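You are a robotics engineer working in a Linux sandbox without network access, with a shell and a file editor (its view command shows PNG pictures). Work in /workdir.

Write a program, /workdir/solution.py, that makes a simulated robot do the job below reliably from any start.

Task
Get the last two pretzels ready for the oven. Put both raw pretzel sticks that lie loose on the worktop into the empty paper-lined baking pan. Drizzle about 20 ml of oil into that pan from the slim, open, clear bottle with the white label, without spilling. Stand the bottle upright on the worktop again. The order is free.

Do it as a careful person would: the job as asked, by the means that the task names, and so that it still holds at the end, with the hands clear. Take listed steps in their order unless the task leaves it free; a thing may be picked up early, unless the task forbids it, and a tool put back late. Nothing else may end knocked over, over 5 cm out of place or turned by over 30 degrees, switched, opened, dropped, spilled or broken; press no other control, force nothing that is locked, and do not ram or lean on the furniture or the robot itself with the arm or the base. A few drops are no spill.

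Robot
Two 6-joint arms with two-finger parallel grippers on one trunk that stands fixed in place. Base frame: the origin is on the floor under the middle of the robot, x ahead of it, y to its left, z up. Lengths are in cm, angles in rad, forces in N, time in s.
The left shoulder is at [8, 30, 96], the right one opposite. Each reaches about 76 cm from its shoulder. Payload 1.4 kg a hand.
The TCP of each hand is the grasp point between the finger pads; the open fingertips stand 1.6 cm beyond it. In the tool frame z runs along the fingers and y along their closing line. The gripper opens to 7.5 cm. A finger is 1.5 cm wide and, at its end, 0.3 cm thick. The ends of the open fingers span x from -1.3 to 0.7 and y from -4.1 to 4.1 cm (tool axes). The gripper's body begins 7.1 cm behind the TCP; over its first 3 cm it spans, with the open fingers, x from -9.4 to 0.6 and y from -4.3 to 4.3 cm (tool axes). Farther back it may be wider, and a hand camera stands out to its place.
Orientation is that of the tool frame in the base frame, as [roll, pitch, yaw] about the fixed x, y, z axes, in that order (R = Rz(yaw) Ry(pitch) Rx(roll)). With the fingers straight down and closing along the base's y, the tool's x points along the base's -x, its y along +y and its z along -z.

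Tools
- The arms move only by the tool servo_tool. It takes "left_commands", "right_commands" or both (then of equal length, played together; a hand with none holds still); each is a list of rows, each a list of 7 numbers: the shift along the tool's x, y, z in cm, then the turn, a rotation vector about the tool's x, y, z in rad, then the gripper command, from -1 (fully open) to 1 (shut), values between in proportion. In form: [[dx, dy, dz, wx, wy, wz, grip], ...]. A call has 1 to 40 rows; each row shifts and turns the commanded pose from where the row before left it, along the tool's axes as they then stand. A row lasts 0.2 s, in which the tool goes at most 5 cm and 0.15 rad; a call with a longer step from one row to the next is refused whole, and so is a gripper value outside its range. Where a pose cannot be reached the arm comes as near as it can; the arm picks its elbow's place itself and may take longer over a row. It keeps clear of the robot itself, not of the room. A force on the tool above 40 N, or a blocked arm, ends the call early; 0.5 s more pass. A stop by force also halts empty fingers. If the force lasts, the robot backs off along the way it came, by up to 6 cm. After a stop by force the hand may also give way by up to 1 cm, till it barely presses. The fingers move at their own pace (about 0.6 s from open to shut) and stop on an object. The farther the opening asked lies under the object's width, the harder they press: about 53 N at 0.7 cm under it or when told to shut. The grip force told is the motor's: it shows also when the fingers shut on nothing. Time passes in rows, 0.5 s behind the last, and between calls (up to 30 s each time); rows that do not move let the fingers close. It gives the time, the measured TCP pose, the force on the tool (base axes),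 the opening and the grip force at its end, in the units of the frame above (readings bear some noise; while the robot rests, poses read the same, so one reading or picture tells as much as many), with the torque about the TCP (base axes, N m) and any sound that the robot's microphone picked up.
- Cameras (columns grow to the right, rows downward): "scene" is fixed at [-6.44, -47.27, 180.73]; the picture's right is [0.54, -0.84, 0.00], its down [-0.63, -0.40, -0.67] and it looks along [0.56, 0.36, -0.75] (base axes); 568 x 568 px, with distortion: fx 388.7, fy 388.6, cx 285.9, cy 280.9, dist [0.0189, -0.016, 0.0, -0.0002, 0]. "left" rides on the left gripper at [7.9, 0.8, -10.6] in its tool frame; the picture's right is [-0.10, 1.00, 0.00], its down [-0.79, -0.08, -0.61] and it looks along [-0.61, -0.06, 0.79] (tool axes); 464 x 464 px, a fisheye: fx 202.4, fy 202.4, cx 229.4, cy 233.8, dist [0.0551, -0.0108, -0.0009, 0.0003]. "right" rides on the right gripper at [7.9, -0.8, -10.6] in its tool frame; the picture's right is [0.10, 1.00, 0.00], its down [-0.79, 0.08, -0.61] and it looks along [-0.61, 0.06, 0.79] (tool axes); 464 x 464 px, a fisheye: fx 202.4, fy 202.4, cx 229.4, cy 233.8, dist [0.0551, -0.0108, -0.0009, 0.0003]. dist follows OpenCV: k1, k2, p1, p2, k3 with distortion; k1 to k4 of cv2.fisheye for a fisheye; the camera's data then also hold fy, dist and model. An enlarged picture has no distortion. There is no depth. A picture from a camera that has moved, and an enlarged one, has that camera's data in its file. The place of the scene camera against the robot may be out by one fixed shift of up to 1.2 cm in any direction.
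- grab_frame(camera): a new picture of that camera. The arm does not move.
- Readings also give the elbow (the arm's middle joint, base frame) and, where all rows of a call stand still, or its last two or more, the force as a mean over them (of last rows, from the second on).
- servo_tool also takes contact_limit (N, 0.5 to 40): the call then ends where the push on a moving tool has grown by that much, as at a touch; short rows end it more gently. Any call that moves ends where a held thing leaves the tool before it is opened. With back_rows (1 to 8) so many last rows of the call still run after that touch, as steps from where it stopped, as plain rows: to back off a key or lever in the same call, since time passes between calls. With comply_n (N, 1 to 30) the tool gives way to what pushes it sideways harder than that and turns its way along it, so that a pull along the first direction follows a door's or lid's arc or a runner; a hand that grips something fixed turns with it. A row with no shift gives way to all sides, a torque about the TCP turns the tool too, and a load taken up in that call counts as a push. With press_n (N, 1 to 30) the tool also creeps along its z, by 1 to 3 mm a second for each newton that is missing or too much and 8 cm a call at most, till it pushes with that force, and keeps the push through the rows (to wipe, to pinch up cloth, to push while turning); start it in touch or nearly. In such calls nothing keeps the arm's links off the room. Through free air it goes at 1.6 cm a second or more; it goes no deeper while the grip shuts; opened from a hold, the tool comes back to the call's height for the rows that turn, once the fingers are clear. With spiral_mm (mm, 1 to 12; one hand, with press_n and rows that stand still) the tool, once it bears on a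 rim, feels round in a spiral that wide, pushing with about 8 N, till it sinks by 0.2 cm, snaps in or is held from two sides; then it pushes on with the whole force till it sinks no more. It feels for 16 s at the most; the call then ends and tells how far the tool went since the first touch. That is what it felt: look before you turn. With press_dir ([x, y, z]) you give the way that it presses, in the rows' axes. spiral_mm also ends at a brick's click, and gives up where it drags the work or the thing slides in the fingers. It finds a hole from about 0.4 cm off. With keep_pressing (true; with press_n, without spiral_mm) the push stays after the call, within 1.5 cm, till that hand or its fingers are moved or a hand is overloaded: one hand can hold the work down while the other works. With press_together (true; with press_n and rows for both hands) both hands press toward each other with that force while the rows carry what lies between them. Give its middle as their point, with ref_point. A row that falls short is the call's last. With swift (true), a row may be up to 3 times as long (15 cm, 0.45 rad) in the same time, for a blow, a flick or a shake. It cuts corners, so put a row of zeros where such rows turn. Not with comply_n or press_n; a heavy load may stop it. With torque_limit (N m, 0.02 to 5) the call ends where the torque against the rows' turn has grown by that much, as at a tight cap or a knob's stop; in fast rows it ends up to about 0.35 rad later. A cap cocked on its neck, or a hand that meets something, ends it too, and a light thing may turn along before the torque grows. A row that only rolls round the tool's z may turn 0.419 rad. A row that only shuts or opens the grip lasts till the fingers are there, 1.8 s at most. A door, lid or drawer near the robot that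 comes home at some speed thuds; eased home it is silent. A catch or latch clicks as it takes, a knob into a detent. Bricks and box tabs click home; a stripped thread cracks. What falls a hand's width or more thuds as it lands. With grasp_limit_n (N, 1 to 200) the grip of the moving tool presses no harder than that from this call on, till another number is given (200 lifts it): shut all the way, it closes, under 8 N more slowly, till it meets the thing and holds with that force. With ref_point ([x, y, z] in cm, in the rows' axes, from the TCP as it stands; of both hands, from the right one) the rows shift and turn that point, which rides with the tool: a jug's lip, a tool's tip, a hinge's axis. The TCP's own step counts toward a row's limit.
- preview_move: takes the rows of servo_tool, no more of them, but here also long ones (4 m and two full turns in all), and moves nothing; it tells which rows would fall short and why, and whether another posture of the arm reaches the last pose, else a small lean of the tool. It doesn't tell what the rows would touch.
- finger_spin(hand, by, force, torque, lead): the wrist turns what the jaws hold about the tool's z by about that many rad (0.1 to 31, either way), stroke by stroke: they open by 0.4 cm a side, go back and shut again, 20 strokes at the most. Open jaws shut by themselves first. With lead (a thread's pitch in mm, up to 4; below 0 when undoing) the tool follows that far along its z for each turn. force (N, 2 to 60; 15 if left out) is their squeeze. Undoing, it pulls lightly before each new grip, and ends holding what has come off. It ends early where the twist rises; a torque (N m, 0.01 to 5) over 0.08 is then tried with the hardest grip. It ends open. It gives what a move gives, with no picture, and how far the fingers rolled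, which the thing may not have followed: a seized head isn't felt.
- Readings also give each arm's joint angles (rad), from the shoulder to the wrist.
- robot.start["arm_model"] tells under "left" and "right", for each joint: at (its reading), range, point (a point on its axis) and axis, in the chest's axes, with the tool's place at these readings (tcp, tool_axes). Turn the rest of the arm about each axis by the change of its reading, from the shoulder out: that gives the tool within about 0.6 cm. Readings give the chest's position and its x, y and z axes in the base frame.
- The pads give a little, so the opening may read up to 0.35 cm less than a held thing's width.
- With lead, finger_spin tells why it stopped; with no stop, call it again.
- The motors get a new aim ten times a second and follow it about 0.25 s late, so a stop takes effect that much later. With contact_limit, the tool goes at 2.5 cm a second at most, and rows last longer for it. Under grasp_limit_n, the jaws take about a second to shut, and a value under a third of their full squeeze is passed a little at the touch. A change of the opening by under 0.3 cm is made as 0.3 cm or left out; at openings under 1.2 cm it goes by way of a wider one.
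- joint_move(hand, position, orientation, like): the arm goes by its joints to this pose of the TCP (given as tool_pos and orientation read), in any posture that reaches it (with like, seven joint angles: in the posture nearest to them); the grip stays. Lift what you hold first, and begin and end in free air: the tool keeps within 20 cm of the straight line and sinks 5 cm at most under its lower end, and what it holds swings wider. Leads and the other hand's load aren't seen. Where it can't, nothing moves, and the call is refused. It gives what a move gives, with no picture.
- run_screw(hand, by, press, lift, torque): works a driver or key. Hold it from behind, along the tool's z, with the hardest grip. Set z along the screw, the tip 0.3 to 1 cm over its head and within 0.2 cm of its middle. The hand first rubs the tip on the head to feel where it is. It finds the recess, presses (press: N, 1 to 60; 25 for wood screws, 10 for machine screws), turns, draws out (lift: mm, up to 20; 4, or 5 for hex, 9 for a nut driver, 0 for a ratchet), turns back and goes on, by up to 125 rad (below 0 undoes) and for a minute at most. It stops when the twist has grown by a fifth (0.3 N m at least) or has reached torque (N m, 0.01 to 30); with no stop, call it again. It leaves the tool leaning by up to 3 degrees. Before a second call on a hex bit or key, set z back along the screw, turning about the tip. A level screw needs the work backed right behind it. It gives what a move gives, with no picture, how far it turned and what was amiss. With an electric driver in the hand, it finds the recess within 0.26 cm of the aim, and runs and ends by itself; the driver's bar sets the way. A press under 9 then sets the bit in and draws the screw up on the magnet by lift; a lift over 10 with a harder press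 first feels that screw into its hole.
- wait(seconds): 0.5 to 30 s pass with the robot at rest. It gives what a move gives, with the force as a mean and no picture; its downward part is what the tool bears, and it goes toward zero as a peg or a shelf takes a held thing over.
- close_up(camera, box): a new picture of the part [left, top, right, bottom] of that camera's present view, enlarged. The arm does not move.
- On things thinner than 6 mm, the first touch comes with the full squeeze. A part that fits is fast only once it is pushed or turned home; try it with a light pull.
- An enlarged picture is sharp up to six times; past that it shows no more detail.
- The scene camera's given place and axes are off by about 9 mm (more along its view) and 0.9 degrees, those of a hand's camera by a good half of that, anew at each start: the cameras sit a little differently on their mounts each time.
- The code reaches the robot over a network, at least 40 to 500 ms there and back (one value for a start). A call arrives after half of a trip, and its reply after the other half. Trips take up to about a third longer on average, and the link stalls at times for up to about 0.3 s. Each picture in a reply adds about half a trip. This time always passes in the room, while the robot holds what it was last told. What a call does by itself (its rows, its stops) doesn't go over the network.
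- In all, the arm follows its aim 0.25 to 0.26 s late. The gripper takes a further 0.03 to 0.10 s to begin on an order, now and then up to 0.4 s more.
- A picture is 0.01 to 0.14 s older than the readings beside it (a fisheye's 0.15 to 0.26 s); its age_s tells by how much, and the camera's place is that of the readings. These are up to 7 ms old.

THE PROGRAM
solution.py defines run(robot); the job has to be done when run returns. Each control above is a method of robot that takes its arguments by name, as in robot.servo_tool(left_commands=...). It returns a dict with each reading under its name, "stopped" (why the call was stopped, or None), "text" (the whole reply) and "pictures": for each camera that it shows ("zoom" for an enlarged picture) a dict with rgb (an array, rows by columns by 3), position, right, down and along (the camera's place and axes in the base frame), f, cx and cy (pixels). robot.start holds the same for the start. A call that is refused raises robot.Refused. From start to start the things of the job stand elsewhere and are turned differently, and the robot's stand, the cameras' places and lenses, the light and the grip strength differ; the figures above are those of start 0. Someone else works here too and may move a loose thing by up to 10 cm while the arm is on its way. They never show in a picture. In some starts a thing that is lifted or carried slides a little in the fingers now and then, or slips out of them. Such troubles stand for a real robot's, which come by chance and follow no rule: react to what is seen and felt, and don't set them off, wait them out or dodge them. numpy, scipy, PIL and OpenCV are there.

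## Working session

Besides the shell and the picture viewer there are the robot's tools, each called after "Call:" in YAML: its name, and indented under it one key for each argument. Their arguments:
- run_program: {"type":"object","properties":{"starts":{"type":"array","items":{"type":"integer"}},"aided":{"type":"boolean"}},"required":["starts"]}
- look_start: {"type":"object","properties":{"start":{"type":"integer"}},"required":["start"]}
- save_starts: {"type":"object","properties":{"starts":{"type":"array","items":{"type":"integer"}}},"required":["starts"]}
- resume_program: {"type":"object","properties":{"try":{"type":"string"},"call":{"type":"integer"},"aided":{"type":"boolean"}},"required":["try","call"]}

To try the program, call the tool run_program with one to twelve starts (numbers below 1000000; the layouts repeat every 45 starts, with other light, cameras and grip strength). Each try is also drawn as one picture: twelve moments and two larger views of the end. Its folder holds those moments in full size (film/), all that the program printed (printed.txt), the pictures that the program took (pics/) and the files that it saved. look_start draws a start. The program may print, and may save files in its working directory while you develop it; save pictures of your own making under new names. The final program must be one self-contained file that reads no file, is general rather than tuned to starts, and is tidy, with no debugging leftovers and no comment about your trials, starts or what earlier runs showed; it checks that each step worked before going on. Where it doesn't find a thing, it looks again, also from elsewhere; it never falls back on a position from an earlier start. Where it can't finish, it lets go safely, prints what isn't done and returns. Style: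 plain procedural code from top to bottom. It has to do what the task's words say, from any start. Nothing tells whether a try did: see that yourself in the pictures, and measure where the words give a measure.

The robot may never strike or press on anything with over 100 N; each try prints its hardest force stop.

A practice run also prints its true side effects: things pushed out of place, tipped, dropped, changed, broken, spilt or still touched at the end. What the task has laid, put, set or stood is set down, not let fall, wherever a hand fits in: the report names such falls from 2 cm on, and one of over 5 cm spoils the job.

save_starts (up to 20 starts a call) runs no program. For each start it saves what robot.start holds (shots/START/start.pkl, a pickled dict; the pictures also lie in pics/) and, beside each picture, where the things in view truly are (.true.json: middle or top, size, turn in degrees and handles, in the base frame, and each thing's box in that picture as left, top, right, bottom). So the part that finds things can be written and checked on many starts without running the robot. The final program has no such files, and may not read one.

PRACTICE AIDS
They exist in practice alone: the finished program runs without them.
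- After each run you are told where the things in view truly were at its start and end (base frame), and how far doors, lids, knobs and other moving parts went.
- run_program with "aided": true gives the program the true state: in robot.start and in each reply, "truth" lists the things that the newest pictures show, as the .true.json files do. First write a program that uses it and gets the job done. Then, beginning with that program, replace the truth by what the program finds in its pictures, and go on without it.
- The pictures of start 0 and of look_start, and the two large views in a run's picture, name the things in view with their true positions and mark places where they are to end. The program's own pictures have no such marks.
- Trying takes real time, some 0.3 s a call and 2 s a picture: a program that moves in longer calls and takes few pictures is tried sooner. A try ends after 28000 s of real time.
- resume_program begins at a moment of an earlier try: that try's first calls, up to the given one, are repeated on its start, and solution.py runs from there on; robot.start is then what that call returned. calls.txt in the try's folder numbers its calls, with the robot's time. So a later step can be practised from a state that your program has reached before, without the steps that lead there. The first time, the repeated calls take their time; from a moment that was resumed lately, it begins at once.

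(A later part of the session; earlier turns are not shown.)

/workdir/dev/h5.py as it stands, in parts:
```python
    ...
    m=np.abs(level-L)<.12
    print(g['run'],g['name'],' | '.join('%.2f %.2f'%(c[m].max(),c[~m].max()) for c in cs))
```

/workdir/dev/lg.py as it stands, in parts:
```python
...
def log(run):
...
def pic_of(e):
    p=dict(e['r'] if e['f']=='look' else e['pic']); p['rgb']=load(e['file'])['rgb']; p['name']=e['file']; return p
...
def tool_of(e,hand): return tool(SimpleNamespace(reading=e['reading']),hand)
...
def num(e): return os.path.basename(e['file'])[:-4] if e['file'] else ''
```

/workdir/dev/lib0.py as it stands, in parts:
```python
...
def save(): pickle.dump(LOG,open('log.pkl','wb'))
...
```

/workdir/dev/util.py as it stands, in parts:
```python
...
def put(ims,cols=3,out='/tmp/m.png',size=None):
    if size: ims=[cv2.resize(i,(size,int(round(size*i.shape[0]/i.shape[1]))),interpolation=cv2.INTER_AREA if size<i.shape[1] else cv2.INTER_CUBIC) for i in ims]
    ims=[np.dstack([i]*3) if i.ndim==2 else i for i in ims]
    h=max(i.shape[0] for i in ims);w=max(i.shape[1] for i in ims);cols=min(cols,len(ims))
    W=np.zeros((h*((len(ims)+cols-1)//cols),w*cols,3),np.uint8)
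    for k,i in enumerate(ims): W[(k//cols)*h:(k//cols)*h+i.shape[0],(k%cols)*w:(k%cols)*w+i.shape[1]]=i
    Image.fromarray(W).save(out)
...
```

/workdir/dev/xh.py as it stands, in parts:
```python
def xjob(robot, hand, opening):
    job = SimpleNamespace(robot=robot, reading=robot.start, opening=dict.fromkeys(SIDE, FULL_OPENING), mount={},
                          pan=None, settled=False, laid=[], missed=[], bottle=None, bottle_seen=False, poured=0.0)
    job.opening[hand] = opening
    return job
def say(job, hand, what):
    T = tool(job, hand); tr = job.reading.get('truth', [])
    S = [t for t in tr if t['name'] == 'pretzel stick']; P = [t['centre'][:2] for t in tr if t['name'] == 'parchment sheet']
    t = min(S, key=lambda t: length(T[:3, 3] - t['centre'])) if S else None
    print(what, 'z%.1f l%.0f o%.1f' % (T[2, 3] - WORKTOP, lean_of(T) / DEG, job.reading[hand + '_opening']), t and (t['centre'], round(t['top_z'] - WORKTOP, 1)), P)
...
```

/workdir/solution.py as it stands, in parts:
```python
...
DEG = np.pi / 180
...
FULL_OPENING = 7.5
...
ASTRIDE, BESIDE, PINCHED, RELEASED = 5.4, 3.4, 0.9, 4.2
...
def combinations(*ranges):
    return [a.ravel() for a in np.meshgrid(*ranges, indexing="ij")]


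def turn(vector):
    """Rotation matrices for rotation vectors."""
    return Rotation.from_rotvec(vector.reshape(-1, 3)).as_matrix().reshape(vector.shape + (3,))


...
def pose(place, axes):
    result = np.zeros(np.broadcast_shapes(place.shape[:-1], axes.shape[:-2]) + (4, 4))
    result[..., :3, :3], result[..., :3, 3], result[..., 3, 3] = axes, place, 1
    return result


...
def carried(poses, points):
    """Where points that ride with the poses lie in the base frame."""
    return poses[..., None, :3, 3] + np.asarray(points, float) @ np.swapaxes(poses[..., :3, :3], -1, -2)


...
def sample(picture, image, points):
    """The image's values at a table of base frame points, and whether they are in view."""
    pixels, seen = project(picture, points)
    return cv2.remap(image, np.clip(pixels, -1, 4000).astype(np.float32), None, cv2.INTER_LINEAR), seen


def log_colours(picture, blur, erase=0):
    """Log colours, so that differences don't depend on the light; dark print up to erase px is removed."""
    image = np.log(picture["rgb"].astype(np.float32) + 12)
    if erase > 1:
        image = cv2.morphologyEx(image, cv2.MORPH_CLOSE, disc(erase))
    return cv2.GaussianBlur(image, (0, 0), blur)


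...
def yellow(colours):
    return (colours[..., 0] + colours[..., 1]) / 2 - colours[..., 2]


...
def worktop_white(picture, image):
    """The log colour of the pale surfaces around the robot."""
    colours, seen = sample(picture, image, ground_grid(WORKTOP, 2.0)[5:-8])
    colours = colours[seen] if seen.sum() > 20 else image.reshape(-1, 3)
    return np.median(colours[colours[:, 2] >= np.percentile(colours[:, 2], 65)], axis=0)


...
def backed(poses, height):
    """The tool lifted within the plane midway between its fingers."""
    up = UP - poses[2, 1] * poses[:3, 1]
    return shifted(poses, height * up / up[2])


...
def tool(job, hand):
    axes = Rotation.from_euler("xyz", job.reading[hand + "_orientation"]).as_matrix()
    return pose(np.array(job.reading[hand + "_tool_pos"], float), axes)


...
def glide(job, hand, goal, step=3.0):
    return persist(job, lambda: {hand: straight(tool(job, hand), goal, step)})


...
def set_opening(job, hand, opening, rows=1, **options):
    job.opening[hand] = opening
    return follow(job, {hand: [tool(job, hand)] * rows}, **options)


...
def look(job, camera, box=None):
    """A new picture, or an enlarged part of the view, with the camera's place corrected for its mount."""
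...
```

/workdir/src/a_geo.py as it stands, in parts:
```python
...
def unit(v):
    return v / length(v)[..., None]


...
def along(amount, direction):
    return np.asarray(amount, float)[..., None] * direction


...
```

```bash
cd /workdir; cat src/c_bot.py; cat dev/wrap.py dev/xh.py dev/x1.py dev/nopour.py; cat dev/ed.py
```

```text
# ---------------------------------------------------------------- finding the bottle

def above_fingers(picture, points):
    """Whether points lie in the part of a picture that the camera's own gripper leaves free."""
    if picture["camera"] == "scene":
        return np.ones(points.shape[:-1], bool)
    ray = points - picture["position"]
    return ray @ picture["down"] < -0.12 * (ray @ picture["along"])


def oily(step):
    """How much a step in log colour is like the one from oil to a pale surface, which gains most in blue."""
    return np.minimum(step[..., 2], 4 * (step[..., 2] - step[..., :2].max(-1)))


def bottle_match(picture, colours, foot, axis, gap, weights):
    """How well bottles match; the weights are for the label's lower and upper edge, the sides and the oily foot."""
    toward = picture["position"] - foot
    lost = ((foot[:, 2] - WORKTOP) / (1 + 0.06 * length(toward))) ** 2
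    toward = toward - along(dot(toward, axis), axis)
    bulge = 1 / np.sqrt(1 - np.minimum(BOTTLE_RADIUS / length(toward), 0.7) ** 2)
    front = unit(toward)
    side = np.cross(axis, front)

    def at(ahead, aside, height, scale=1.0):
        ahead, aside, height = np.broadcast_arrays(ahead, aside, height)
        points = (foot[:, None] + along(ahead, front[:, None]) + along(aside, along(scale, side)[:, None])
                  + along(height, axis[:, None]))
        values, seen = sample(picture, colours, points)
        return values, seen & above_fingers(picture, points)

    def match(step, seen):
        return (np.tanh(step) * seen).sum(1) / np.maximum(seen.sum(1), seen.shape[1] / 2)

    def across_ring(radius, height, gap):
        ring = radius * heading(np.linspace(-1.15, 1.15, 15))
        (upper, seen), (lower, _) = (at(ring[:, 0], ring[:, 1], height + s) for s in (gap, -gap))
        return upper - lower, seen

    sign, height = combinations([-1.0, 1.0], np.linspace(0.9, 10.0, 20))
    (inner, _), (outer, seen_side) = (at(0.0, sign * (BOTTLE_RADIUS + s), height, bulge) for s in (-gap, gap))
    flank = inner - outer
    if gap < 0.25:
        inner, outer = (at(0.0, sign * (BOTTLE_RADIUS + 3 * s), height, bulge)[0] for s in (-gap, gap))
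        flank = 1.5 * flank - 0.5 * (inner - outer)
    low, seen_low = across_ring(BOTTLE_RADIUS, LABEL_LOW, gap)
    high, seen_high = across_ring(BOTTLE_RADIUS, LABEL_HIGH, gap)
    base, seen_base = across_ring(BORE[0], BORE_AT[0], gap + 0.1)
    sign, height = combinations([-1.0, 1.0], np.linspace(0.7, 1.4, 4))
    (band, seen_band), (beside, _) = (at(ahead, sign * (BOTTLE_RADIUS + s), height, bulge)
                                      for ahead, s in ((1.0, -gap - 0.35), (0.0, gap + 0.1)))
    around, height = combinations(np.linspace(-0.9, 0.9, 5), np.linspace(LABEL_LOW + 0.8, LABEL_HIGH - 0.8, 6))
    label, seen_label = at(BOTTLE_RADIUS * np.cos(around), BOTTLE_RADIUS * np.sin(around), height)
    stain = np.ptp(label, axis=-1) / 0.3 + np.maximum(0, -0.7 - label.mean(-1)) / 0.5
    cues = [match(oily(low) / 0.4, seen_low),
            match(-high.mean(-1) / 0.15, seen_high),
            match((np.abs(flank).max(-1) + np.abs(flank[..., 0] - flank[..., 2])) / 0.2, seen_side),
            match(oily(np.hstack([-base, beside - band])) / 0.35, np.hstack([seen_base, seen_band]))]
    return np.average(cues, axis=0, weights=weights) - 0.4 * match(stain ** 2, seen_label) - 0.02 * lost


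def fit_bottle(picture, foot, axis, gaps, weights=(1, 0.7, 1.5, 1), lean=0.04):
    """Foot, axis and match of the bottle, searched ever more finely around a guess."""
    sight = foot + LABEL_LOW * axis - picture["position"]
    sight = unit(sight - BOTTLE_RADIUS * heading(bearing(sight)))
    side = unit(np.cross(axis, sight))
    shifts = np.array([sight, side, np.cross(sight, side)])
    leans = np.array([np.cross(side, axis), side])
    distance = length(foot - picture["position"])
    per_cm = picture["f"] / distance

    def placed(g):
        tilted = unit(axis + g[:, 3:] @ leans)
        return foot + g[:, :3] @ shifts + 2 * (axis - tilted), tilted

    def score(g):
        return bottle_match(picture, colours, *placed(g), gap, weights) - 0.004 * dot(g[:, 3:], g[:, 3:]) / lean ** 2

    guess, white = np.zeros(5), worktop_white(picture, log_colours(picture, 1.0))
    for gap in np.maximum(gaps, 1 / per_cm):
        colours = log_colours(picture, max(0.6, 0.5 * gap * per_cm), 0.2 * per_cm) - white
        guess, match = search(score, guess, [0.35 * gap * distance, 1.5 * gap, 1.2 * gap, lean, lean / 2], 7, 200)
    foot, axis = placed(guess[None])
    return foot[0], axis[0], match


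def bottle_hints(picture, near):
    """Up to three places where a white label seems to stand over a band of oil."""
    eye = picture["position"]
    image = log_colours(picture, 1.0)
    colours = image - worktop_white(picture, image)
    if near is None:
        grid = ground_grid(WORKTOP, 0.7).reshape(1, -1, 3)
        grid = grid[:, within_reach(grid[0], 8)]
    else:
        grid = np.column_stack(combinations(np.arange(-16, 16, 0.7), np.arange(-16, 16, 0.7), [0]))
        grid = near * [1, 1, 0] + grid[length(grid) < 16] + along(WORKTOP + np.arange(-2.4, 4, 1.2), UP)[:, None]
    front = along(BOTTLE_RADIUS, heading(bearing(eye - grid))) + UP
    (ground, _), (band, seen), (label, _) = (sample(picture, colours, grid + front + h * UP) for h in (-2.5, 0, 1.8))
    likely = np.minimum(oily(label - band), (ground - band)[..., 2] + 0.1)
    likely *= seen * (label.mean(-1) > -0.7) * (np.abs(yellow(label)) < 0.25) * (length((grid - eye)[..., :2]) > 11)
    best = np.argsort(-likely.ravel())[:900]
    grid, front = grid.reshape(-1, 3)[best], front.reshape(-1, 3)[best]
    feet = np.concatenate([eye + scale * (grid + front - eye) - front for scale in (0.72, 0.85, 1.0, 1.17)])
    scores = bottle_match(picture, colours, feet, np.tile(UP, (len(feet), 1)), 0.6, (1, 1, 1, 1.3))
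    scores *= np.tile(likely.ravel()[best] > 0.15, 4)
    hints = []
    while len(hints) < 3 and scores.max() > 0.25:
        hints.append(feet[scores.argmax()])
        scores[length(np.cross(feet - eye, unit(hints[-1] - eye))) < 4] = 0
    return hints


def find_bottles(picture, near=None):
    """Foot, axis and match of what looks like the upright bottle, the likeliest first."""
    guesses = bottle_hints(picture, near) + ([] if near is None else [near])
    found = [fit_bottle(picture, foot, UP, (0.5, 0.2, 0.08)) for foot in guesses]
    return sorted((fit for fit in found if fit[2] > 0.3 and abs(fit[0][2] - WORKTOP) < 14), key=lambda fit: -fit[2])


def label_reader(picture, blur):
    """A function that gives the print on the near side of the label for each of some poses of the bottle."""
    image = log_colours(picture, blur)[..., 2]
    detail = np.tanh((image - cv2.GaussianBlur(image, (0, 0), 3 * blur)) / 0.25)
    around, height = combinations(np.pi + np.linspace(-0.9, 0.9, 45), LABEL_LOW + np.linspace(-0.05, 3.3, 40))
    points = BOTTLE_RADIUS * heading(around) + along(height, UP)

    def read(bottles):
        values = sample(picture, detail, carried(bottles, points))[0]
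        return unit(values - values.mean(1, keepdims=True) + 1e-6)

    return read


def follow_label(picture, bottle, earlier):
    """The bottle's pose, put right if it has slid in the fingers since the earlier picture and pose; None if lost."""
    pivot, spread = pose(3.5 * UP, np.eye(3)), np.array([0.5, 0.5, 0.06, 0.1])

    def moved(g):
        slide = pose(np.insert(g[:, :2], 1, 0, axis=1), turn(np.insert(g[:, 2:], 0, 0, axis=1)))
        return bottle @ pivot @ slide @ np.linalg.inv(pivot)

    def likeness(blur):
        read, wanted = label_reader(picture, blur), label_reader(earlier[0], blur)(earlier[1][None])[0]
        return lambda g: read(moved(g)) @ wanted - 0.005 * dot(g / spread, g / spread)

    fine = likeness(1.2)
    if fine(np.zeros((1, 4)))[0] > 0.75:
        return bottle
    middling, found = likeness(3), []
    for blur in (4, 7, 11):
        guess, _ = search(likeness(blur), np.zeros(4), spread, 5, 300)
        guess, _ = search(middling, guess, 0.35 * spread, 5, 150)
        found.append(search(fine, guess, 0.1 * spread, 6, 120))
    guess, match = max(found, key=lambda fit: fit[1])
    return moved(guess[None])[0] if match > 0.55 else None


def on_worktop(picture, foot):
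    """The place on the worktop that has this point's bearing and distance from the camera."""
    eye = picture["position"]
    reach = np.sqrt(max(length(foot - eye) ** 2 - (eye[2] - WORKTOP) ** 2, 0))
    return np.append(eye[:2], WORKTOP) + reach * heading(bearing(foot - eye))


def mount_error(picture, gripper):
    """Where the fully open fingers appear against where they are, in tool axes, and the match."""
    image = log_colours(picture, 0.7)
    s = np.linspace(0, 1, 8)[:, None]
    inner = (1 - s) * [-1.3, 3.75, 0.4] + s * [-3.6, 3.75, -2.6]
    outer = (1 - s) * [0.65, 4.84, -2.1] + s * [0.65, 5.85, -4.4]
    tip = (1 - s[::2]) * [0.65, 4.25, 0.0] + s[::2] * [0.65, 4.7, -1.7]
    edge = np.concatenate([inner, outer, tip])
    outward = np.array([[0, -1, 0]] * 8 + [[0, 1, 0]] * 12)
    edge, outward = (np.concatenate([a, a * [1, -1, 1]]) for a in (edge, outward))

    def score(shift, gap):
        beside, finger = (sample(picture, image, carried(gripper, edge + shift[:, None] + d * outward))[0]
                          for d in (gap, -gap))
        return np.tanh((beside - finger).max(-1) / 0.5).mean(1) - 0.01 * dot(shift, shift)

    shift, _ = search(lambda g: score(g, 0.25), np.zeros(3), [0.5] * 3, 5, 200)
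    return search(lambda g: score(g, 0.08), shift, [0.2] * 3, 5, 200)


# ---------------------------------------------------------------- gauging the oil

def volume_below(tilt, level):
    """What the tilted bottle holds below a level, which is counted from the middle of its foot."""
    height = np.linspace(BORE_AT[0], BOTTLE_HEIGHT, 300)
    radius = np.interp(height, BORE_AT, BORE)
    depth = np.clip((level - height * np.cos(tilt)) / (radius * np.sin(tilt)), -1, 1)
    return float((radius ** 2 * (np.arccos(-depth) + depth * np.sqrt(1 - depth ** 2))).mean() * np.ptp(height))


def shore(axis, up, level, height, side):
    """Points where the oil's surface meets the wall, at a height of the bottle and on one side of it."""
    upright = up @ axis
    across = up - upright * axis
    above = (level - height * upright) / length(across)
    half = np.sqrt(np.maximum(np.interp(height, BORE_AT, BORE) ** 2 - above ** 2, 0))
    return along(height, axis) + along(above, unit(across)) + along(side * half, np.cross(axis, unit(across)))


def oil_level(picture, foot, axis, up):
    """The level over the foot at which a pale line or a step parts the surface from the amber oil; and the match."""
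    image = log_colours(picture, 0.7)
    tint = yellow(image) - np.median(yellow(image)[image[..., 2] > np.percentile(image[..., 2], 70)])
    layers = np.dstack([image[..., 2] - tint, tint, image[..., 0] - image[..., 1], image[..., 0]])
    near = np.sign((picture["position"] - foot) @ np.cross(axis, up))
    level, slope = combinations(np.arange(-1.2, 2.3, 0.0125), np.arange(-0.06, 0.061, 0.02))
    height = np.linspace(0.4, 1.65, 26)
    line = level[:, None] + slope[:, None] * (height - 1)
    above, on, below, deep = (sample(picture, layers, foot + shore(axis, up, line + d, height, near))[0]
                              for d in (0.06, 0, -0.06, -0.25))
    pale = np.tanh(np.maximum(0, on - np.maximum(above, below))[..., 0] / 0.15)
    redder = np.tanh((below - above)[..., 2] / 0.1)
    step = np.tanh(np.abs(below - above)[..., 3] / 0.2)
    amber = np.clip(np.maximum(below, deep)[..., 1] / 0.25, 0, 1)
    scores = ((pale + redder + step) * amber).sum(1) / np.maximum(amber.sum(1), 0.65 * len(height)) / 3
    weights = np.exp((scores - scores.max()) / 0.03) * (np.abs(level - level[scores.argmax()]) < 0.1)
    return np.average(level, weights=weights), scores.max()


def brim_tilt(volume):
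    """The tilt at which this much oil just reaches the lip."""
    tilts = np.arange(104, 84, -0.5) * DEG
    kept = [volume_below(tilt, BOTTLE_HEIGHT * np.cos(tilt) - BORE[-1] * np.sin(tilt)) for tilt in tilts]
    return np.interp(volume, kept, tilts)


def guess_flows(volume, poured, count=2000):
    """Guesses of the tilt at which the flow sets in, of how fast it grows, and of the gauge's zero."""
    random = np.random.default_rng(0)
    return SimpleNamespace(random=random, rise=(brim_tilt(volume - 20) - brim_tilt(volume)) / 20,
                           onset=brim_tilt(volume) + (0.1 + 0.9 * random.standard_t(4, count)) * DEG,
                           gain=1.4 * random.lognormal(0, 0.5, count), zero=random.normal(poured, 0.7, count),
                           poured=np.full(count, float(poured)))


def portion(flows, tilts):
    """What runs over the lip in the time of one portion, for each guess."""
    amount = 0.0
    for _ in range(15):
        head = np.maximum(0, tilts - flows.onset - flows.rise * amount) / DEG
        amount = amount + np.minimum(flows.gain * head ** 2.2 * PORTION_TIME / 15, 8 * head)
    return amount


def next_tilt(flows):
    """The steepest tilt that is unlikely to give much more than half of the oil that is missing."""
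    shaky = flows.random.normal(0, TILT_NOISE, len(flows.onset))
    tilts = np.minimum(np.median(flows.onset) + np.arange(-2, 3, 0.1) * DEG, MOST_TILT)
    most = np.percentile(portion(flows, tilts[:, None] + shaky), 90, axis=1)
    return tilts[np.searchsorted(most[1:], (OIL_WANTED - flows.poured.mean()) / 2 + 1.5)]


def note_portion(flows, tilt, gone):
    """Count a portion in, and keep the guesses that agree with what the gauge finds gone, if it was read."""
    count = len(flows.onset)
    amount = portion(flows, flows.random.normal(tilt, TILT_NOISE, count))
    flows.poured = flows.poured + amount
    flows.onset = flows.onset + flows.rise * amount + flows.random.normal(0, 0.6 * TILT_NOISE, count)
    if gone is not None:
        weights = (1 + ((flows.poured - flows.zero - gone) / 2.5) ** 2) ** -3.5
        kept = flows.random.choice(count, count, p=weights / weights.sum())
        flows.onset, flows.gain, flows.zero, flows.poured = (
            each[kept] for each in (flows.onset, flows.gain, flows.zero, flows.poured))


# ---- development log
import pickle as _pickle, sys as _sys, time as _time, traceback as _tb
_LOG = []
def _plain(v):
    if isinstance(v, dict): return {k: _plain(x) for k, x in v.items() if k not in ('rgb', 'robot', 'reading', 'arm_model')}
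    if isinstance(v, SimpleNamespace): return SimpleNamespace(**_plain(vars(v)))
    if isinstance(v, (list, tuple)): return [_plain(x) for x in v]
    if isinstance(v, np.ndarray): return v.copy()
    if callable(v): return None
    return v
def _trace(name):
    f = globals()[name]
    def g(*a, **k):
        callers = [x.name for x in _tb.extract_stack()[:-1] if x.name not in ('g', '<listcomp>', '<genexpr>', '<lambda>')][-4:]
        t = _time.process_time()
        r = f(*a, **k)
        _LOG.append(dict(f=name, by=callers, a=_plain(a[1:] if name == 'order' else a), k=_plain(k), r=_plain(r), cpu=_time.process_time() - t))
        return r
    globals()[name] = g
for _n in ('order look find_pan find_dough find_bottles fit_bottle mount_error oil_level plumb_line follow_label find_vertical check_pan oil_gone first_gauges survey line_up pick_stick feel_worktop carry_stick put_down '
           'move_stick take_bottle close_in track_bottle read_gauge tilt_bottle pour_portion drizzle stand_bottle sight_bottle plan_sticks plan_transfer plan_side_grasp face_bottle watch_pan settle_pan loose_sticks').split():
    if _n in globals(): _trace(_n)
_run = run
def run(robot):
    t = _time.time()
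    _LOG.append(dict(f='start', by=[], a=[], k={}, r=_plain(robot.start), cpu=0))
    try: _run(robot)
    except Exception: print(_tb.format_exc()[-700:])
    finally:
        _pickle.dump(_LOG, open('log.pkl', 'wb')); print('real %.0f s' % (_time.time() - t))

def xjob(robot, hand, opening):
    job = SimpleNamespace(robot=robot, reading=robot.start, opening=dict.fromkeys(SIDE, FULL_OPENING), mount={},
                          pan=None, settled=False, laid=[], missed=[], bottle=None, bottle_seen=False, poured=0.0)
    job.opening[hand] = opening
    return job
def say(job, hand, what):
    T = tool(job, hand); tr = job.reading.get('truth', [])
    S = [t for t in tr if t['name'] == 'pretzel stick']; P = [t['centre'][:2] for t in tr if t['name'] == 'parchment sheet']
    t = min(S, key=lambda t: length(T[:3, 3] - t['centre'])) if S else None
    print(what, 'z%.1f l%.0f o%.1f' % (T[2, 3] - WORKTOP, lean_of(T) / DEG, job.reading[hand + '_opening']), t and (t['centre'], round(t['top_z'] - WORKTOP, 1)), P)
def leaned(T, by):
    return pose(T[:3, 3], T[:3, :3] @ turn(np.array([0, -by * DEG, 0])))
def run(robot):
    h = 'left'; job = xjob(robot, h, PINCHED); look(job, h); look(job, h, [150,120,310,280]); say(job, h, 'start')
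    set_opening(job, h, RELEASED, 3, grasp_limit_n=200); say(job, h, 'rel')
    glide(job, h, backed(tool(job, h), 6.5)); say(job, h, 'up6')
    look(job, h, [150,120,310,280])
    for o in (2.0, 4.2, 0.9, 4.2, 7.5, 0.9, 7.5, 0.0, 7.5):
        set_opening(job, h, o, 3); say(job, h, 'o')
        if o == 0.9: look(job, h, [150,120,310,280])

def drizzle(job, hold): job.poured = 20
def sub(path,old,new):
    path='/workdir/src/'+path; s=open(path).read(); assert s.count(old)==1,(path,old,s.count(old)); open(path,'w').write(s.replace(old,new))
def between(path,a,b,new):
    path='/workdir/src/'+path; s=open(path).read(); i=s.index(a); j=s.index(b,i) if b else len(s); open(path,'w').write(s[:i]+new+s[j:])
```

```bash
cd /workdir; ls -d */ | head -30; ls -d tries/* 2>/dev/null | tail -5; cat dev/m1.py | head -20; cat dev/lg.py | head -30
```

```text
__pycache__/
dev/
pics/
runs/
shots/
src/
start0/
from util import *
import sys
ims=[]
for spec in sys.argv[2:]:
    run,ns=spec.split(':')
    for n in ns.split(','):
        f=glob.glob(f'/workdir/runs/{run}/pics/{n}_*.png')[0]; im=np.array(Image.open(f).convert('RGB'))
        im=cv2.resize(im,(464,464),interpolation=cv2.INTER_AREA); cv2.putText(im,run[9:]+' '+os.path.basename(f)[:-4],(5,20),0,.6,(255,0,255),2); ims.append(im)
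put(ims,int(sys.argv[1]))
import sys; sys.path.insert(0,'/workdir/dev')
from util import *
exec(parts('a','b','c','d','e','f','g','h'))
np.set_printoptions(precision=1,suppress=True,linewidth=200)
def log(run):
    L=pickle.load(open(glob.glob(f'/workdir/runs/{run}/log.pkl')[0],'rb'))
    files=sorted(f for f in glob.glob(f'/workdir/runs/{run}/pics/*.png') if not os.path.basename(f).startswith('000'))
    i=0; reading=L[0]['r']; truth=[]; pic=None; n=0; known={}
    for e in L:
        if e['f']=='order':
            n+=1; r=e['r']
            if 'left_tool_pos' in r: reading=r
            if r.get('pictures'): pic=files[i] if i<len(files) else None; i+=1; truth=r.get('truth',[])
        e.update(reading=reading,truth=truth,file=pic,n=n,t=reading['time_s'])
        key=lambda p:(p['camera'],tuple(np.round(p['along'],5)),p['f'],p['cx'])
        if e['f']=='start': known[key(dict(e['r']['pictures']['scene'],camera='scene'))]=(f'/workdir/runs/{run}/pics/000_scene.png',e['r'].get('truth',[]))
        if e['f']=='look': known[key(e['r'])]=(pic,truth)
        for x in e['a']:
            if isinstance(x,dict) and 'camera' in x: e['file'],e['truth']=known[key(x)]; e['pic']=x
    return L
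def pic_of(e):
    p=dict(e['r'] if e['f']=='look' else e['pic']); p['rgb']=load(e['file'])['rgb']; p['name']=e['file']; return p
def tr(e,name): return [t for t in e['truth'] if t['name']==name]
def tool_of(e,hand): return tool(SimpleNamespace(reading=e['reading']),hand)
def stick_angle(t):
    k=np.array(t['corners'])[:,:2]; return bearing(np.linalg.svd(k-k.mean(0))[2][0])
def num(e): return os.path.basename(e['file'])[:-4] if e['file'] else ''
```

```bash
cd /workdir; ls runs | tail -4; ls runs/020*/pics; cat runs/020*/printed.txt | cut -c1-200; cat dev/util.py | head -40
```

```text
018_start88
018_start89
019_start78
020_start78
034_left.json
034_left.png
035_zoom.json
035_zoom.png
039_zoom.json
039_zoom.png
043_zoom.json
043_zoom.png
048_zoom.json
048_zoom.png
start z4.8 l40 o1.3 ([44.0, -13.7, 93.8], 5.1) [[51.6, -11.5]]
rel z4.4 l40 o4.2 ([44.2, -13.2, 93.5], 4.0) [[51.5, -11.5]]
up6 z9.6 l39 o4.2 ([45.2, -12.3, 95.0], 6.8) [[52.7, -10.7]]
o z9.6 l39 o2.0 ([44.6, -13.0, 95.1], 7.0) [[52.3, -10.8]]
o z9.6 l39 o4.2 ([45.1, -12.4, 94.9], 6.7) [[52.5, -10.8]]
o z9.6 l39 o0.9 ([44.3, -13.4, 95.1], 7.1) [[51.9, -11.1]]
o z9.6 l39 o4.2 ([45.1, -12.4, 94.9], 6.7) [[52.2, -10.8]]
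o z9.6 l39 o7.5 ([45.9, -11.4, 94.7], 6.4) [[52.7, -10.5]]
o z9.5 l39 o0.9 ([44.2, -13.6, 95.1], 7.0) [[51.7, -11.2]]
o z9.5 l39 o7.5 ([45.9, -11.5, 94.6], 6.3) [[52.6, -10.6]]
o z9.5 l39 o0.0 ([45.1, -13.4, 94.8], 7.1) [[52.1, -11.1]]
o z9.5 l39 o7.5 ([46.0, -12.4, 93.4], 3.4) [[52.1, -11.3]]
import json,numpy as np,cv2,pickle,glob,os
from PIL import Image
def load(path):
    d=json.load(open(path[:-4]+'.json'))
    for k in('position','right','down','along','dist'):
        if k in d: d[k]=np.array(d[k],float)
    d['rgb']=np.array(Image.open(path).convert('RGB')); d['name']=path
    return d
def put(ims,cols=3,out='/tmp/m.png',size=None):
    if size: ims=[cv2.resize(i,(size,int(round(size*i.shape[0]/i.shape[1]))),interpolation=cv2.INTER_AREA if size<i.shape[1] else cv2.INTER_CUBIC) for i in ims]
    ims=[np.dstack([i]*3) if i.ndim==2 else i for i in ims]
    h=max(i.shape[0] for i in ims);w=max(i.shape[1] for i in ims);cols=min(cols,len(ims))
    W=np.zeros((h*((len(ims)+cols-1)//cols),w*cols,3),np.uint8)
    for k,i in enumerate(ims): W[(k//cols)*h:(k//cols)*h+i.shape[0],(k%cols)*w:(k%cols)*w+i.shape[1]]=i
    Image.fromarray(W).save(out)
def things(s):
    T={};st=[]
    for cam in('scene','left','right'):
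      for o in json.load(open(f'/workdir/shots/{s}/pics/000_{cam}.true.json'))['things']:
        if o['name']=='pretzel stick':
            if o['centre'] not in [x['centre'] for x in st]: st.append(o)
        else: T[o['name']]=o
    T['sticks']=st
    return T
def poly(im,uv,col=(255,0,255),closed=False,k=1,th=1):
    cv2.polylines(im,[np.round(((np.asarray(uv)+.5)*k-.5)*8).astype(np.int32)],closed,col,th,cv2.LINE_AA,3)
_load=load
def load(path):
    d=_load(path); n=os.path.basename(path)
    d['camera']='scene' if 'scene' in n or d['position'][2]>140 else 'left' if 'left' in n else 'right'
    return d
def parts(*names): return ''.join(open(f).read() for f in sorted(glob.glob('/workdir/src/*.py')) if os.path.basename(f)[0] in names)
```

```bash
cd /workdir/dev; python3 m1.py 3 020_start78:034,035,039,043,048 018_start78:$(ls ../runs/018_start78/pics | grep left.png | sed -n '7p' | cut -c1-3); ls ../runs/018_start78/pics | grep png | head -40 | tr '\n' ' '
```

```text
000_left.png 000_right.png 000_scene.png 004_right.png 005_left.png 006_scene.png 009_right.png 010_zoom.png 014_left.png 017_left.png 028_right.png 036_left.png 039_right.png 040_left.png 041_scene.png 043_right.png 044_zoom.png 048_left.png 051_right.png 052_left.png 053_scene.png 055_right.png 056_zoom.png 060_left.png 063_left.png 075_right.png 082_left.png 084_right.png 086_left.png 087_scene.png 089_right.png 090_left.png 091_scene.png 093_right.png 094_zoom.png 098_right.png 099_zoom.png 102_right.png 103_zoom.png 107_right.png 
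```

View /tmp/m.png

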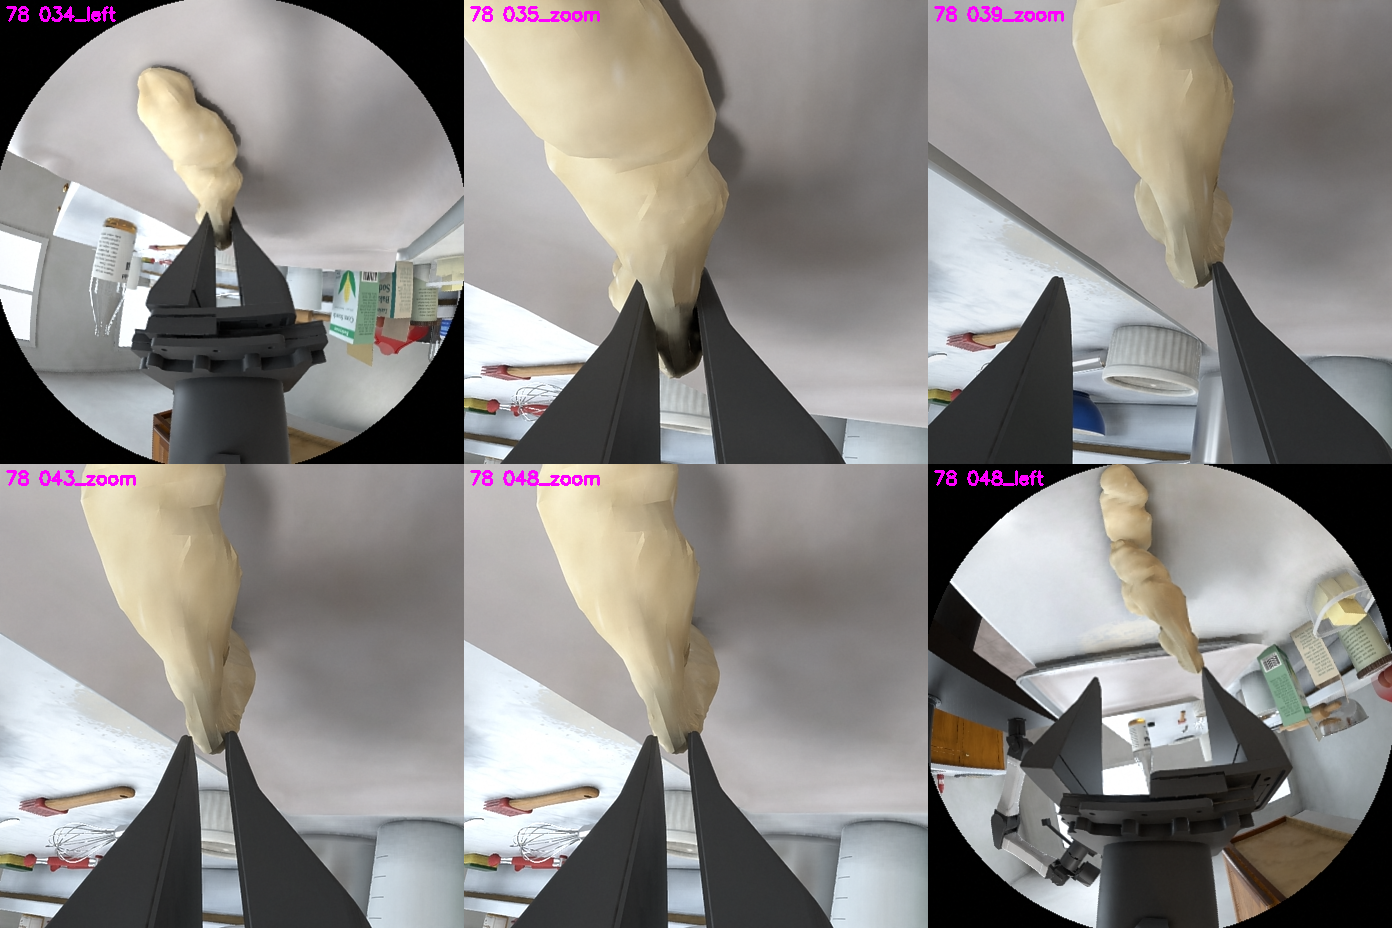

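```bash
cd /workdir; cat > dev/x1.py <<'E'
def leaned(T, by):
    return pose(T[:3, 3], T[:3, :3] @ turn(np.array([0, -by * DEG, 0])))
def run(robot):
    h = 'left'; job = xjob(robot, h, PINCHED); look(job, h); say(job, h, 'start')
    set_opening(job, h, RELEASED, 3, grasp_limit_n=200); say(job, h, 'rel')
    glide(job, h, backed(tool(job, h), 6.5)); say(job, h, 'up6')
    for f in (2.5, 5, 200):
        set_opening(job, h, 0.0, 10, grasp_limit_n=f); say(job, h, 'shut %g' % f)
        set_opening(job, h, 7.5, 3, grasp_limit_n=200); look(job, h); say(job, h, 'open')
E
cat src/*.py dev/xh.py dev/x1.py > solution.py
cat > dev/c1.py <<'E'
from lg import *
def clings(picture, gripper):
    image = log_colours(picture, 0.7)
    colours = image - worktop_white(picture, image)
    out=[]
    for s in (-1,1):
        y, z = combinations(np.linspace(-0.9, 0.3, 5), np.linspace(1.9, 2.7, 4))
        pts = carried(gripper, np.column_stack([0*y, s*(FULL_OPENING / 2 + y), z]))[None]
        c = sample(picture, colours, pts)[0][0]
        out.append(((yellow(c) > 0.11)&(c.mean(-1)>-0.8)).mean())
    return out
ims=[]
for run in sorted(os.path.basename(r) for p in sys.argv[1:] for r in glob.glob('/workdir/runs/'+p)):
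    try: L=log(run)
    except Exception as x: continue
    for e in L:
        if e['f']=='look' and e['by'][-1]=='move_stick':
            p=pic_of(e); h=p['camera']; c=clings(p,tool_of(e,h))
            if max(c)>0.15:
                print(run,num(e),np.round(c,2)); im=p['rgb'].copy(); cv2.putText(im,run+' %.2f %.2f'%tuple(c),(5,20),0,.6,(255,0,255),2); ims.append(im[60:330,80:380] if 0 else im)
            else: print('.',end='')
put(ims,5,size=300)
E
cd dev; python3 c1.py '016*' '017*' '018*' | cut -c1-150
```

```text
...016_start60 064_left [0.  0.2]
...016_start64 069_left [0.3 0. ]
.....016_start72 070_right [0.  0.2]
...................017_start68 036_right [0.  0.5]
017_start68 070_left [0.  0.2]
..017_start70 036_left [0.  0.2]
.017_start71 036_right [0.  0.7]
.........018_start109 036_left [0.2 0. ]
.018_start78 036_left [0.  0.5]
...018_start80 038_left [0.8 0.3]
018_start80 071_left [0.5 0. ]
.018_start81 070_left [0.2 0. ]
.018_start82 071_right [0.  0.2]
...018_start84 073_left [0.2 0. ]
...018_start86 071_left [0.  0.3]
....
```

Call:
resume_program:
  try: "018_start78"
  call: 24
  aided: true

```text
start 78: the program ran to its end; ended at 72 s after 12 calls; force stops 0; side effects: none; picture: runs/021_start78/film.png
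truly, at the start (base frame, cm): pretzel stick middle [44.2, 20.9, 92.8]; baking pan middle [50.9, -10.3, 92.7], turned -98.0 degrees; pretzel stick middle [53.7, 18.7, 92.9]; oil bottle middle [47.2, -40.9, 102.1], turned 110.0 degrees; worktop top [69.0, -59.0, 91.8], turned -90.0 degrees; oil bottle cap middle [52.0, -50.0, 92.5], turned -90.0 degrees; gap cover strip middle [60.1, 35.2, 91.2], turned -90.0 degrees; cutlery drawer middle [57.5, -37.2, 77.0], slid to 0.0 (shut 0.0, open 40.0); utensil drawer middle [57.4, 10.6, 77.0], slid to 0.0 (shut 0.0, open 40.0); parchment sheet middle [51.6, -9.8, 92.7], its own corners [[33.2, 6.2, 93.9], [29.9, -20.3, 94.0], [69.6, -25.9, 94.0], [73.4, 0.6, 94.6]], 100% lying open; pastry brush middle [65.0, -52.0, 92.4], turned -86.0 degrees; ramekin middle [71.0, -35.0, 94.1], turned -90.0 degrees
truly, at the end (base frame, cm): pretzel stick middle [45.8, -12.3, 93.5]; baking pan middle [50.9, -10.3, 92.7], turned -98.0 degrees; pretzel stick middle [53.7, 18.7, 92.9]; oil bottle middle [47.2, -40.9, 102.1], turned 110.0 degrees; worktop top [69.0, -59.0, 91.8], turned -90.0 degrees; parchment sheet middle [52.3, -11.5, 92.8], its own corners [[33.8, 4.0, 93.6], [30.7, -22.3, 94.2], [71.1, -26.9, 93.7], [73.3, -0.3, 94.6]], 98% lying open; ramekin middle [71.0, -35.0, 94.1], turned -90.0 degrees; utensil drawer middle [57.4, 10.6, 77.0], slid to 0.0 (shut 0.0, open 40.0); cutlery drawer middle [57.5, -37.2, 77.0], slid to 0.0 (shut 0.0, open 40.0); corn starch box middle [83.5, -9.2, 100.2], turned -40.0 degrees; oil bottle cap middle [52.0, -50.0, 92.5], turned -90.0 degrees; measuring cup middle [84.7, -22.0, 97.4], turned -30.0 degrees; corn starch box flap middle [85.4, -6.9, 111.2], turned to 100.0 degrees (shut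 0.0, open 170.0); baking soda box middle [88.2, -1.0, 97.7], turned -38.0 degrees; butter piece middle [82.3, 11.9, 93.7]
truly, parts that move: cutlery drawer slides from 0 (shut) to 400 (open) mm: 0 at the start, 0 to 0 on the way, 0 at the end; utensil drawer slides from 0 (shut) to 400 (open) mm: 0 at the start, 0 to 0 on the way, 0 at the end; corn starch box flap turns from 0 (shut) to 170 (open) degrees: 100 at the start, 100 to 100 on the way, 100 at the end
start z4.8 l40 o1.3 ([44.0, -13.7, 93.8], 5.1) [[51.6, -11.5]]
rel z4.4 l40 o4.2 ([44.2, -13.2, 93.5], 4.0) [[51.5, -11.5]]
up6 z9.6 l39 o4.2 ([45.2, -12.2, 95.0], 6.7) [[52.8, -10.8]]
shut 2.5 z9.5 l39 o0.0 ([44.9, -13.4, 94.7], 7.1) [[52.3, -11.3]]
open z9.5 l39 o7.5 ([45.8, -12.3, 93.5], 3.3) [[52.3, -11.5]]
shut 5 z9.6 l39 o0.0 ([45.8, -12.3, 93.5], 3.2) [[52.3, -11.5]]
open z9.6 l39 o7.5 ([45.8, -12.3, 93.5], 3.2) [[52.3, -11.5]]
shut 200 z9.6 l39 o0.0 ([45.8, -12.3, 93.5], 3.2) [[52.3, -11.5]]
open z9.6 l39 o7.5 ([45.8, -12.3, 93.5], 3.2) [[52.3, -11.5]]
```

View /tmp/m.png

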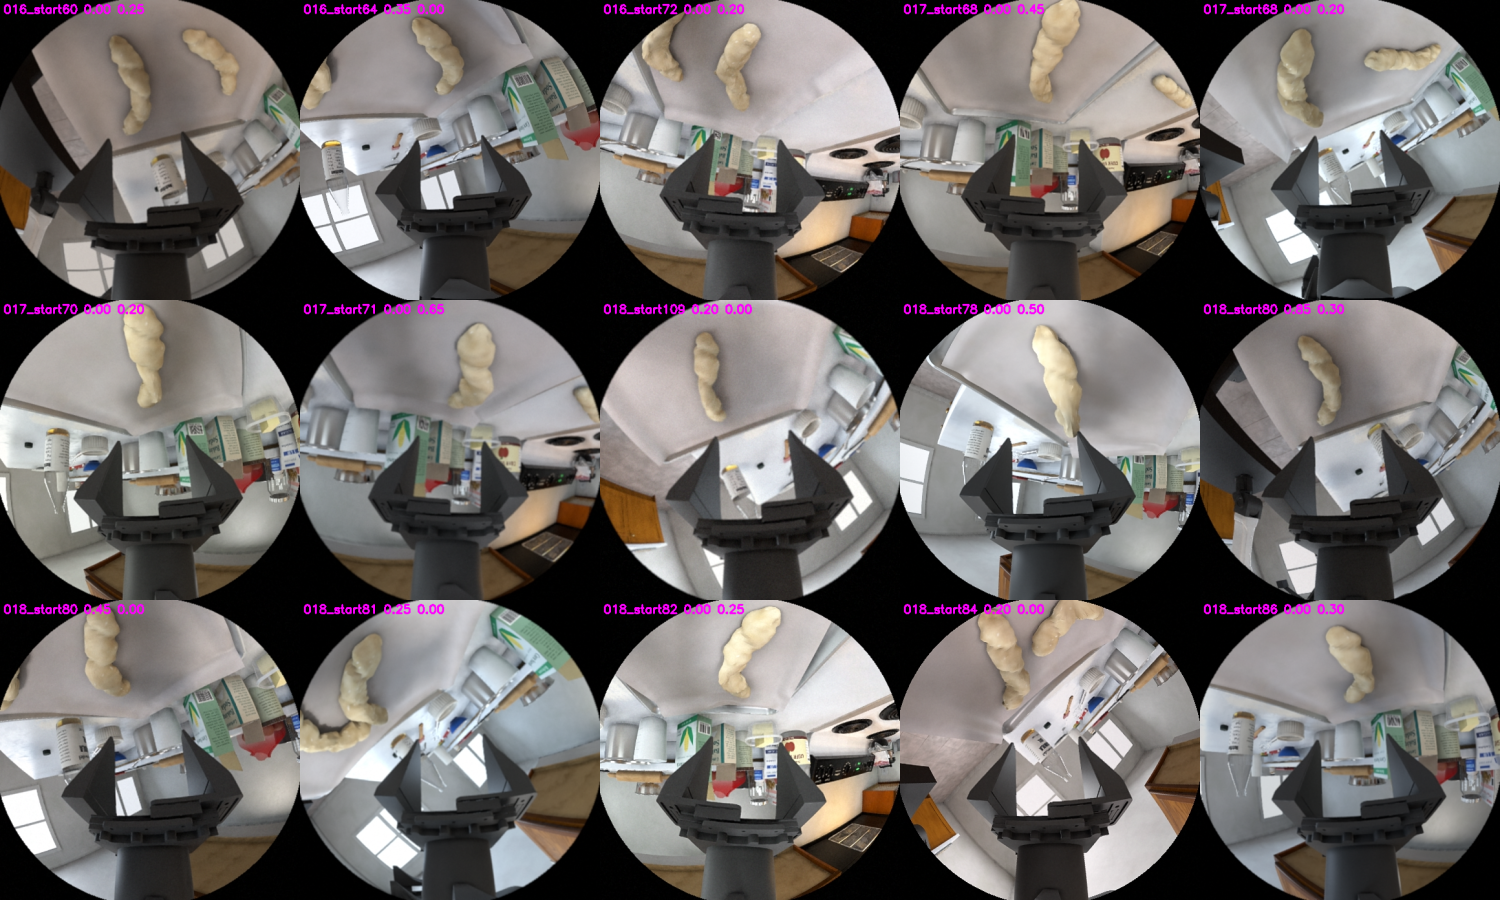

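```bash
cd /workdir/dev; cat > c1.py <<'E'
from lg import *
def clings(picture, gripper, low):
    image = log_colours(picture, 1.0)
    tips = carried(gripper, [[0, y, 1.6] for y in (-3.5, 3.5)])
    way = tips[:, None] + along(np.linspace(0.5, 3.5, 12), unit(low - tips)[:, None])
    colours = sample(picture, image, way)[0] - worktop_white(picture, image)
    return (yellow(colours) > 0.11).mean(1), np.percentile(yellow(colours),20,axis=1)
ims=[]
for run in sorted(os.path.basename(r) for p in sys.argv[1:] for r in glob.glob('/workdir/runs/'+p)):
    try: L=log(run)
    except Exception as x: continue
    for e in L:
        if e['f']=='put_down': low=e['a'][2][:3,3]
        if e['f']=='look' and e['by'][-1]=='move_stick':
            p=pic_of(e); h=p['camera']; c,y=clings(p,tool_of(e,h),low)
            if max(c)>0.5:
                print(run,num(e),'%.2f %.2f  %.2f %.2f'%(*c,*y))
            else: print('.',end='')
E
python3 c1.py '015*' '016*' '017*' '018*' | cut -c1-150
```

```text
015_start47 033_left 0.00 0.92  -0.04 0.11
..........015_start60 066_left 0.92 0.00  0.20 0.03
015_start61 035_left 0.00 1.00  -0.00 0.13
.....015_start65 033_left 0.67 0.00  0.07 0.08
..015_start66 064_left 0.58 0.42  0.09 0.07
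..................................017_start68 070_left 0.67 0.00  0.07 0.05
...017_start70 072_left 0.08 0.67  0.06 0.11
............018_start78 036_left 0.00 1.00  0.03 0.19
...018_start80 038_left 0.58 0.50  0.08 0.08
....018_start82 071_right 0.00 0.58  -0.01 0.03
...........018_start89 094_left 0.67 0.67  0.10 0.11
```

```bash
cd /workdir/dev; python3 m1.py 3 015_start47:033 015_start60:066 015_start61:035; python3 - <<'E'
from PIL import Image
im=Image.open('/tmp/m.png'); im.resize((im.width*3//4,im.height*3//4)).save('/tmp/m.png')
E
```

```text
(no output)
```

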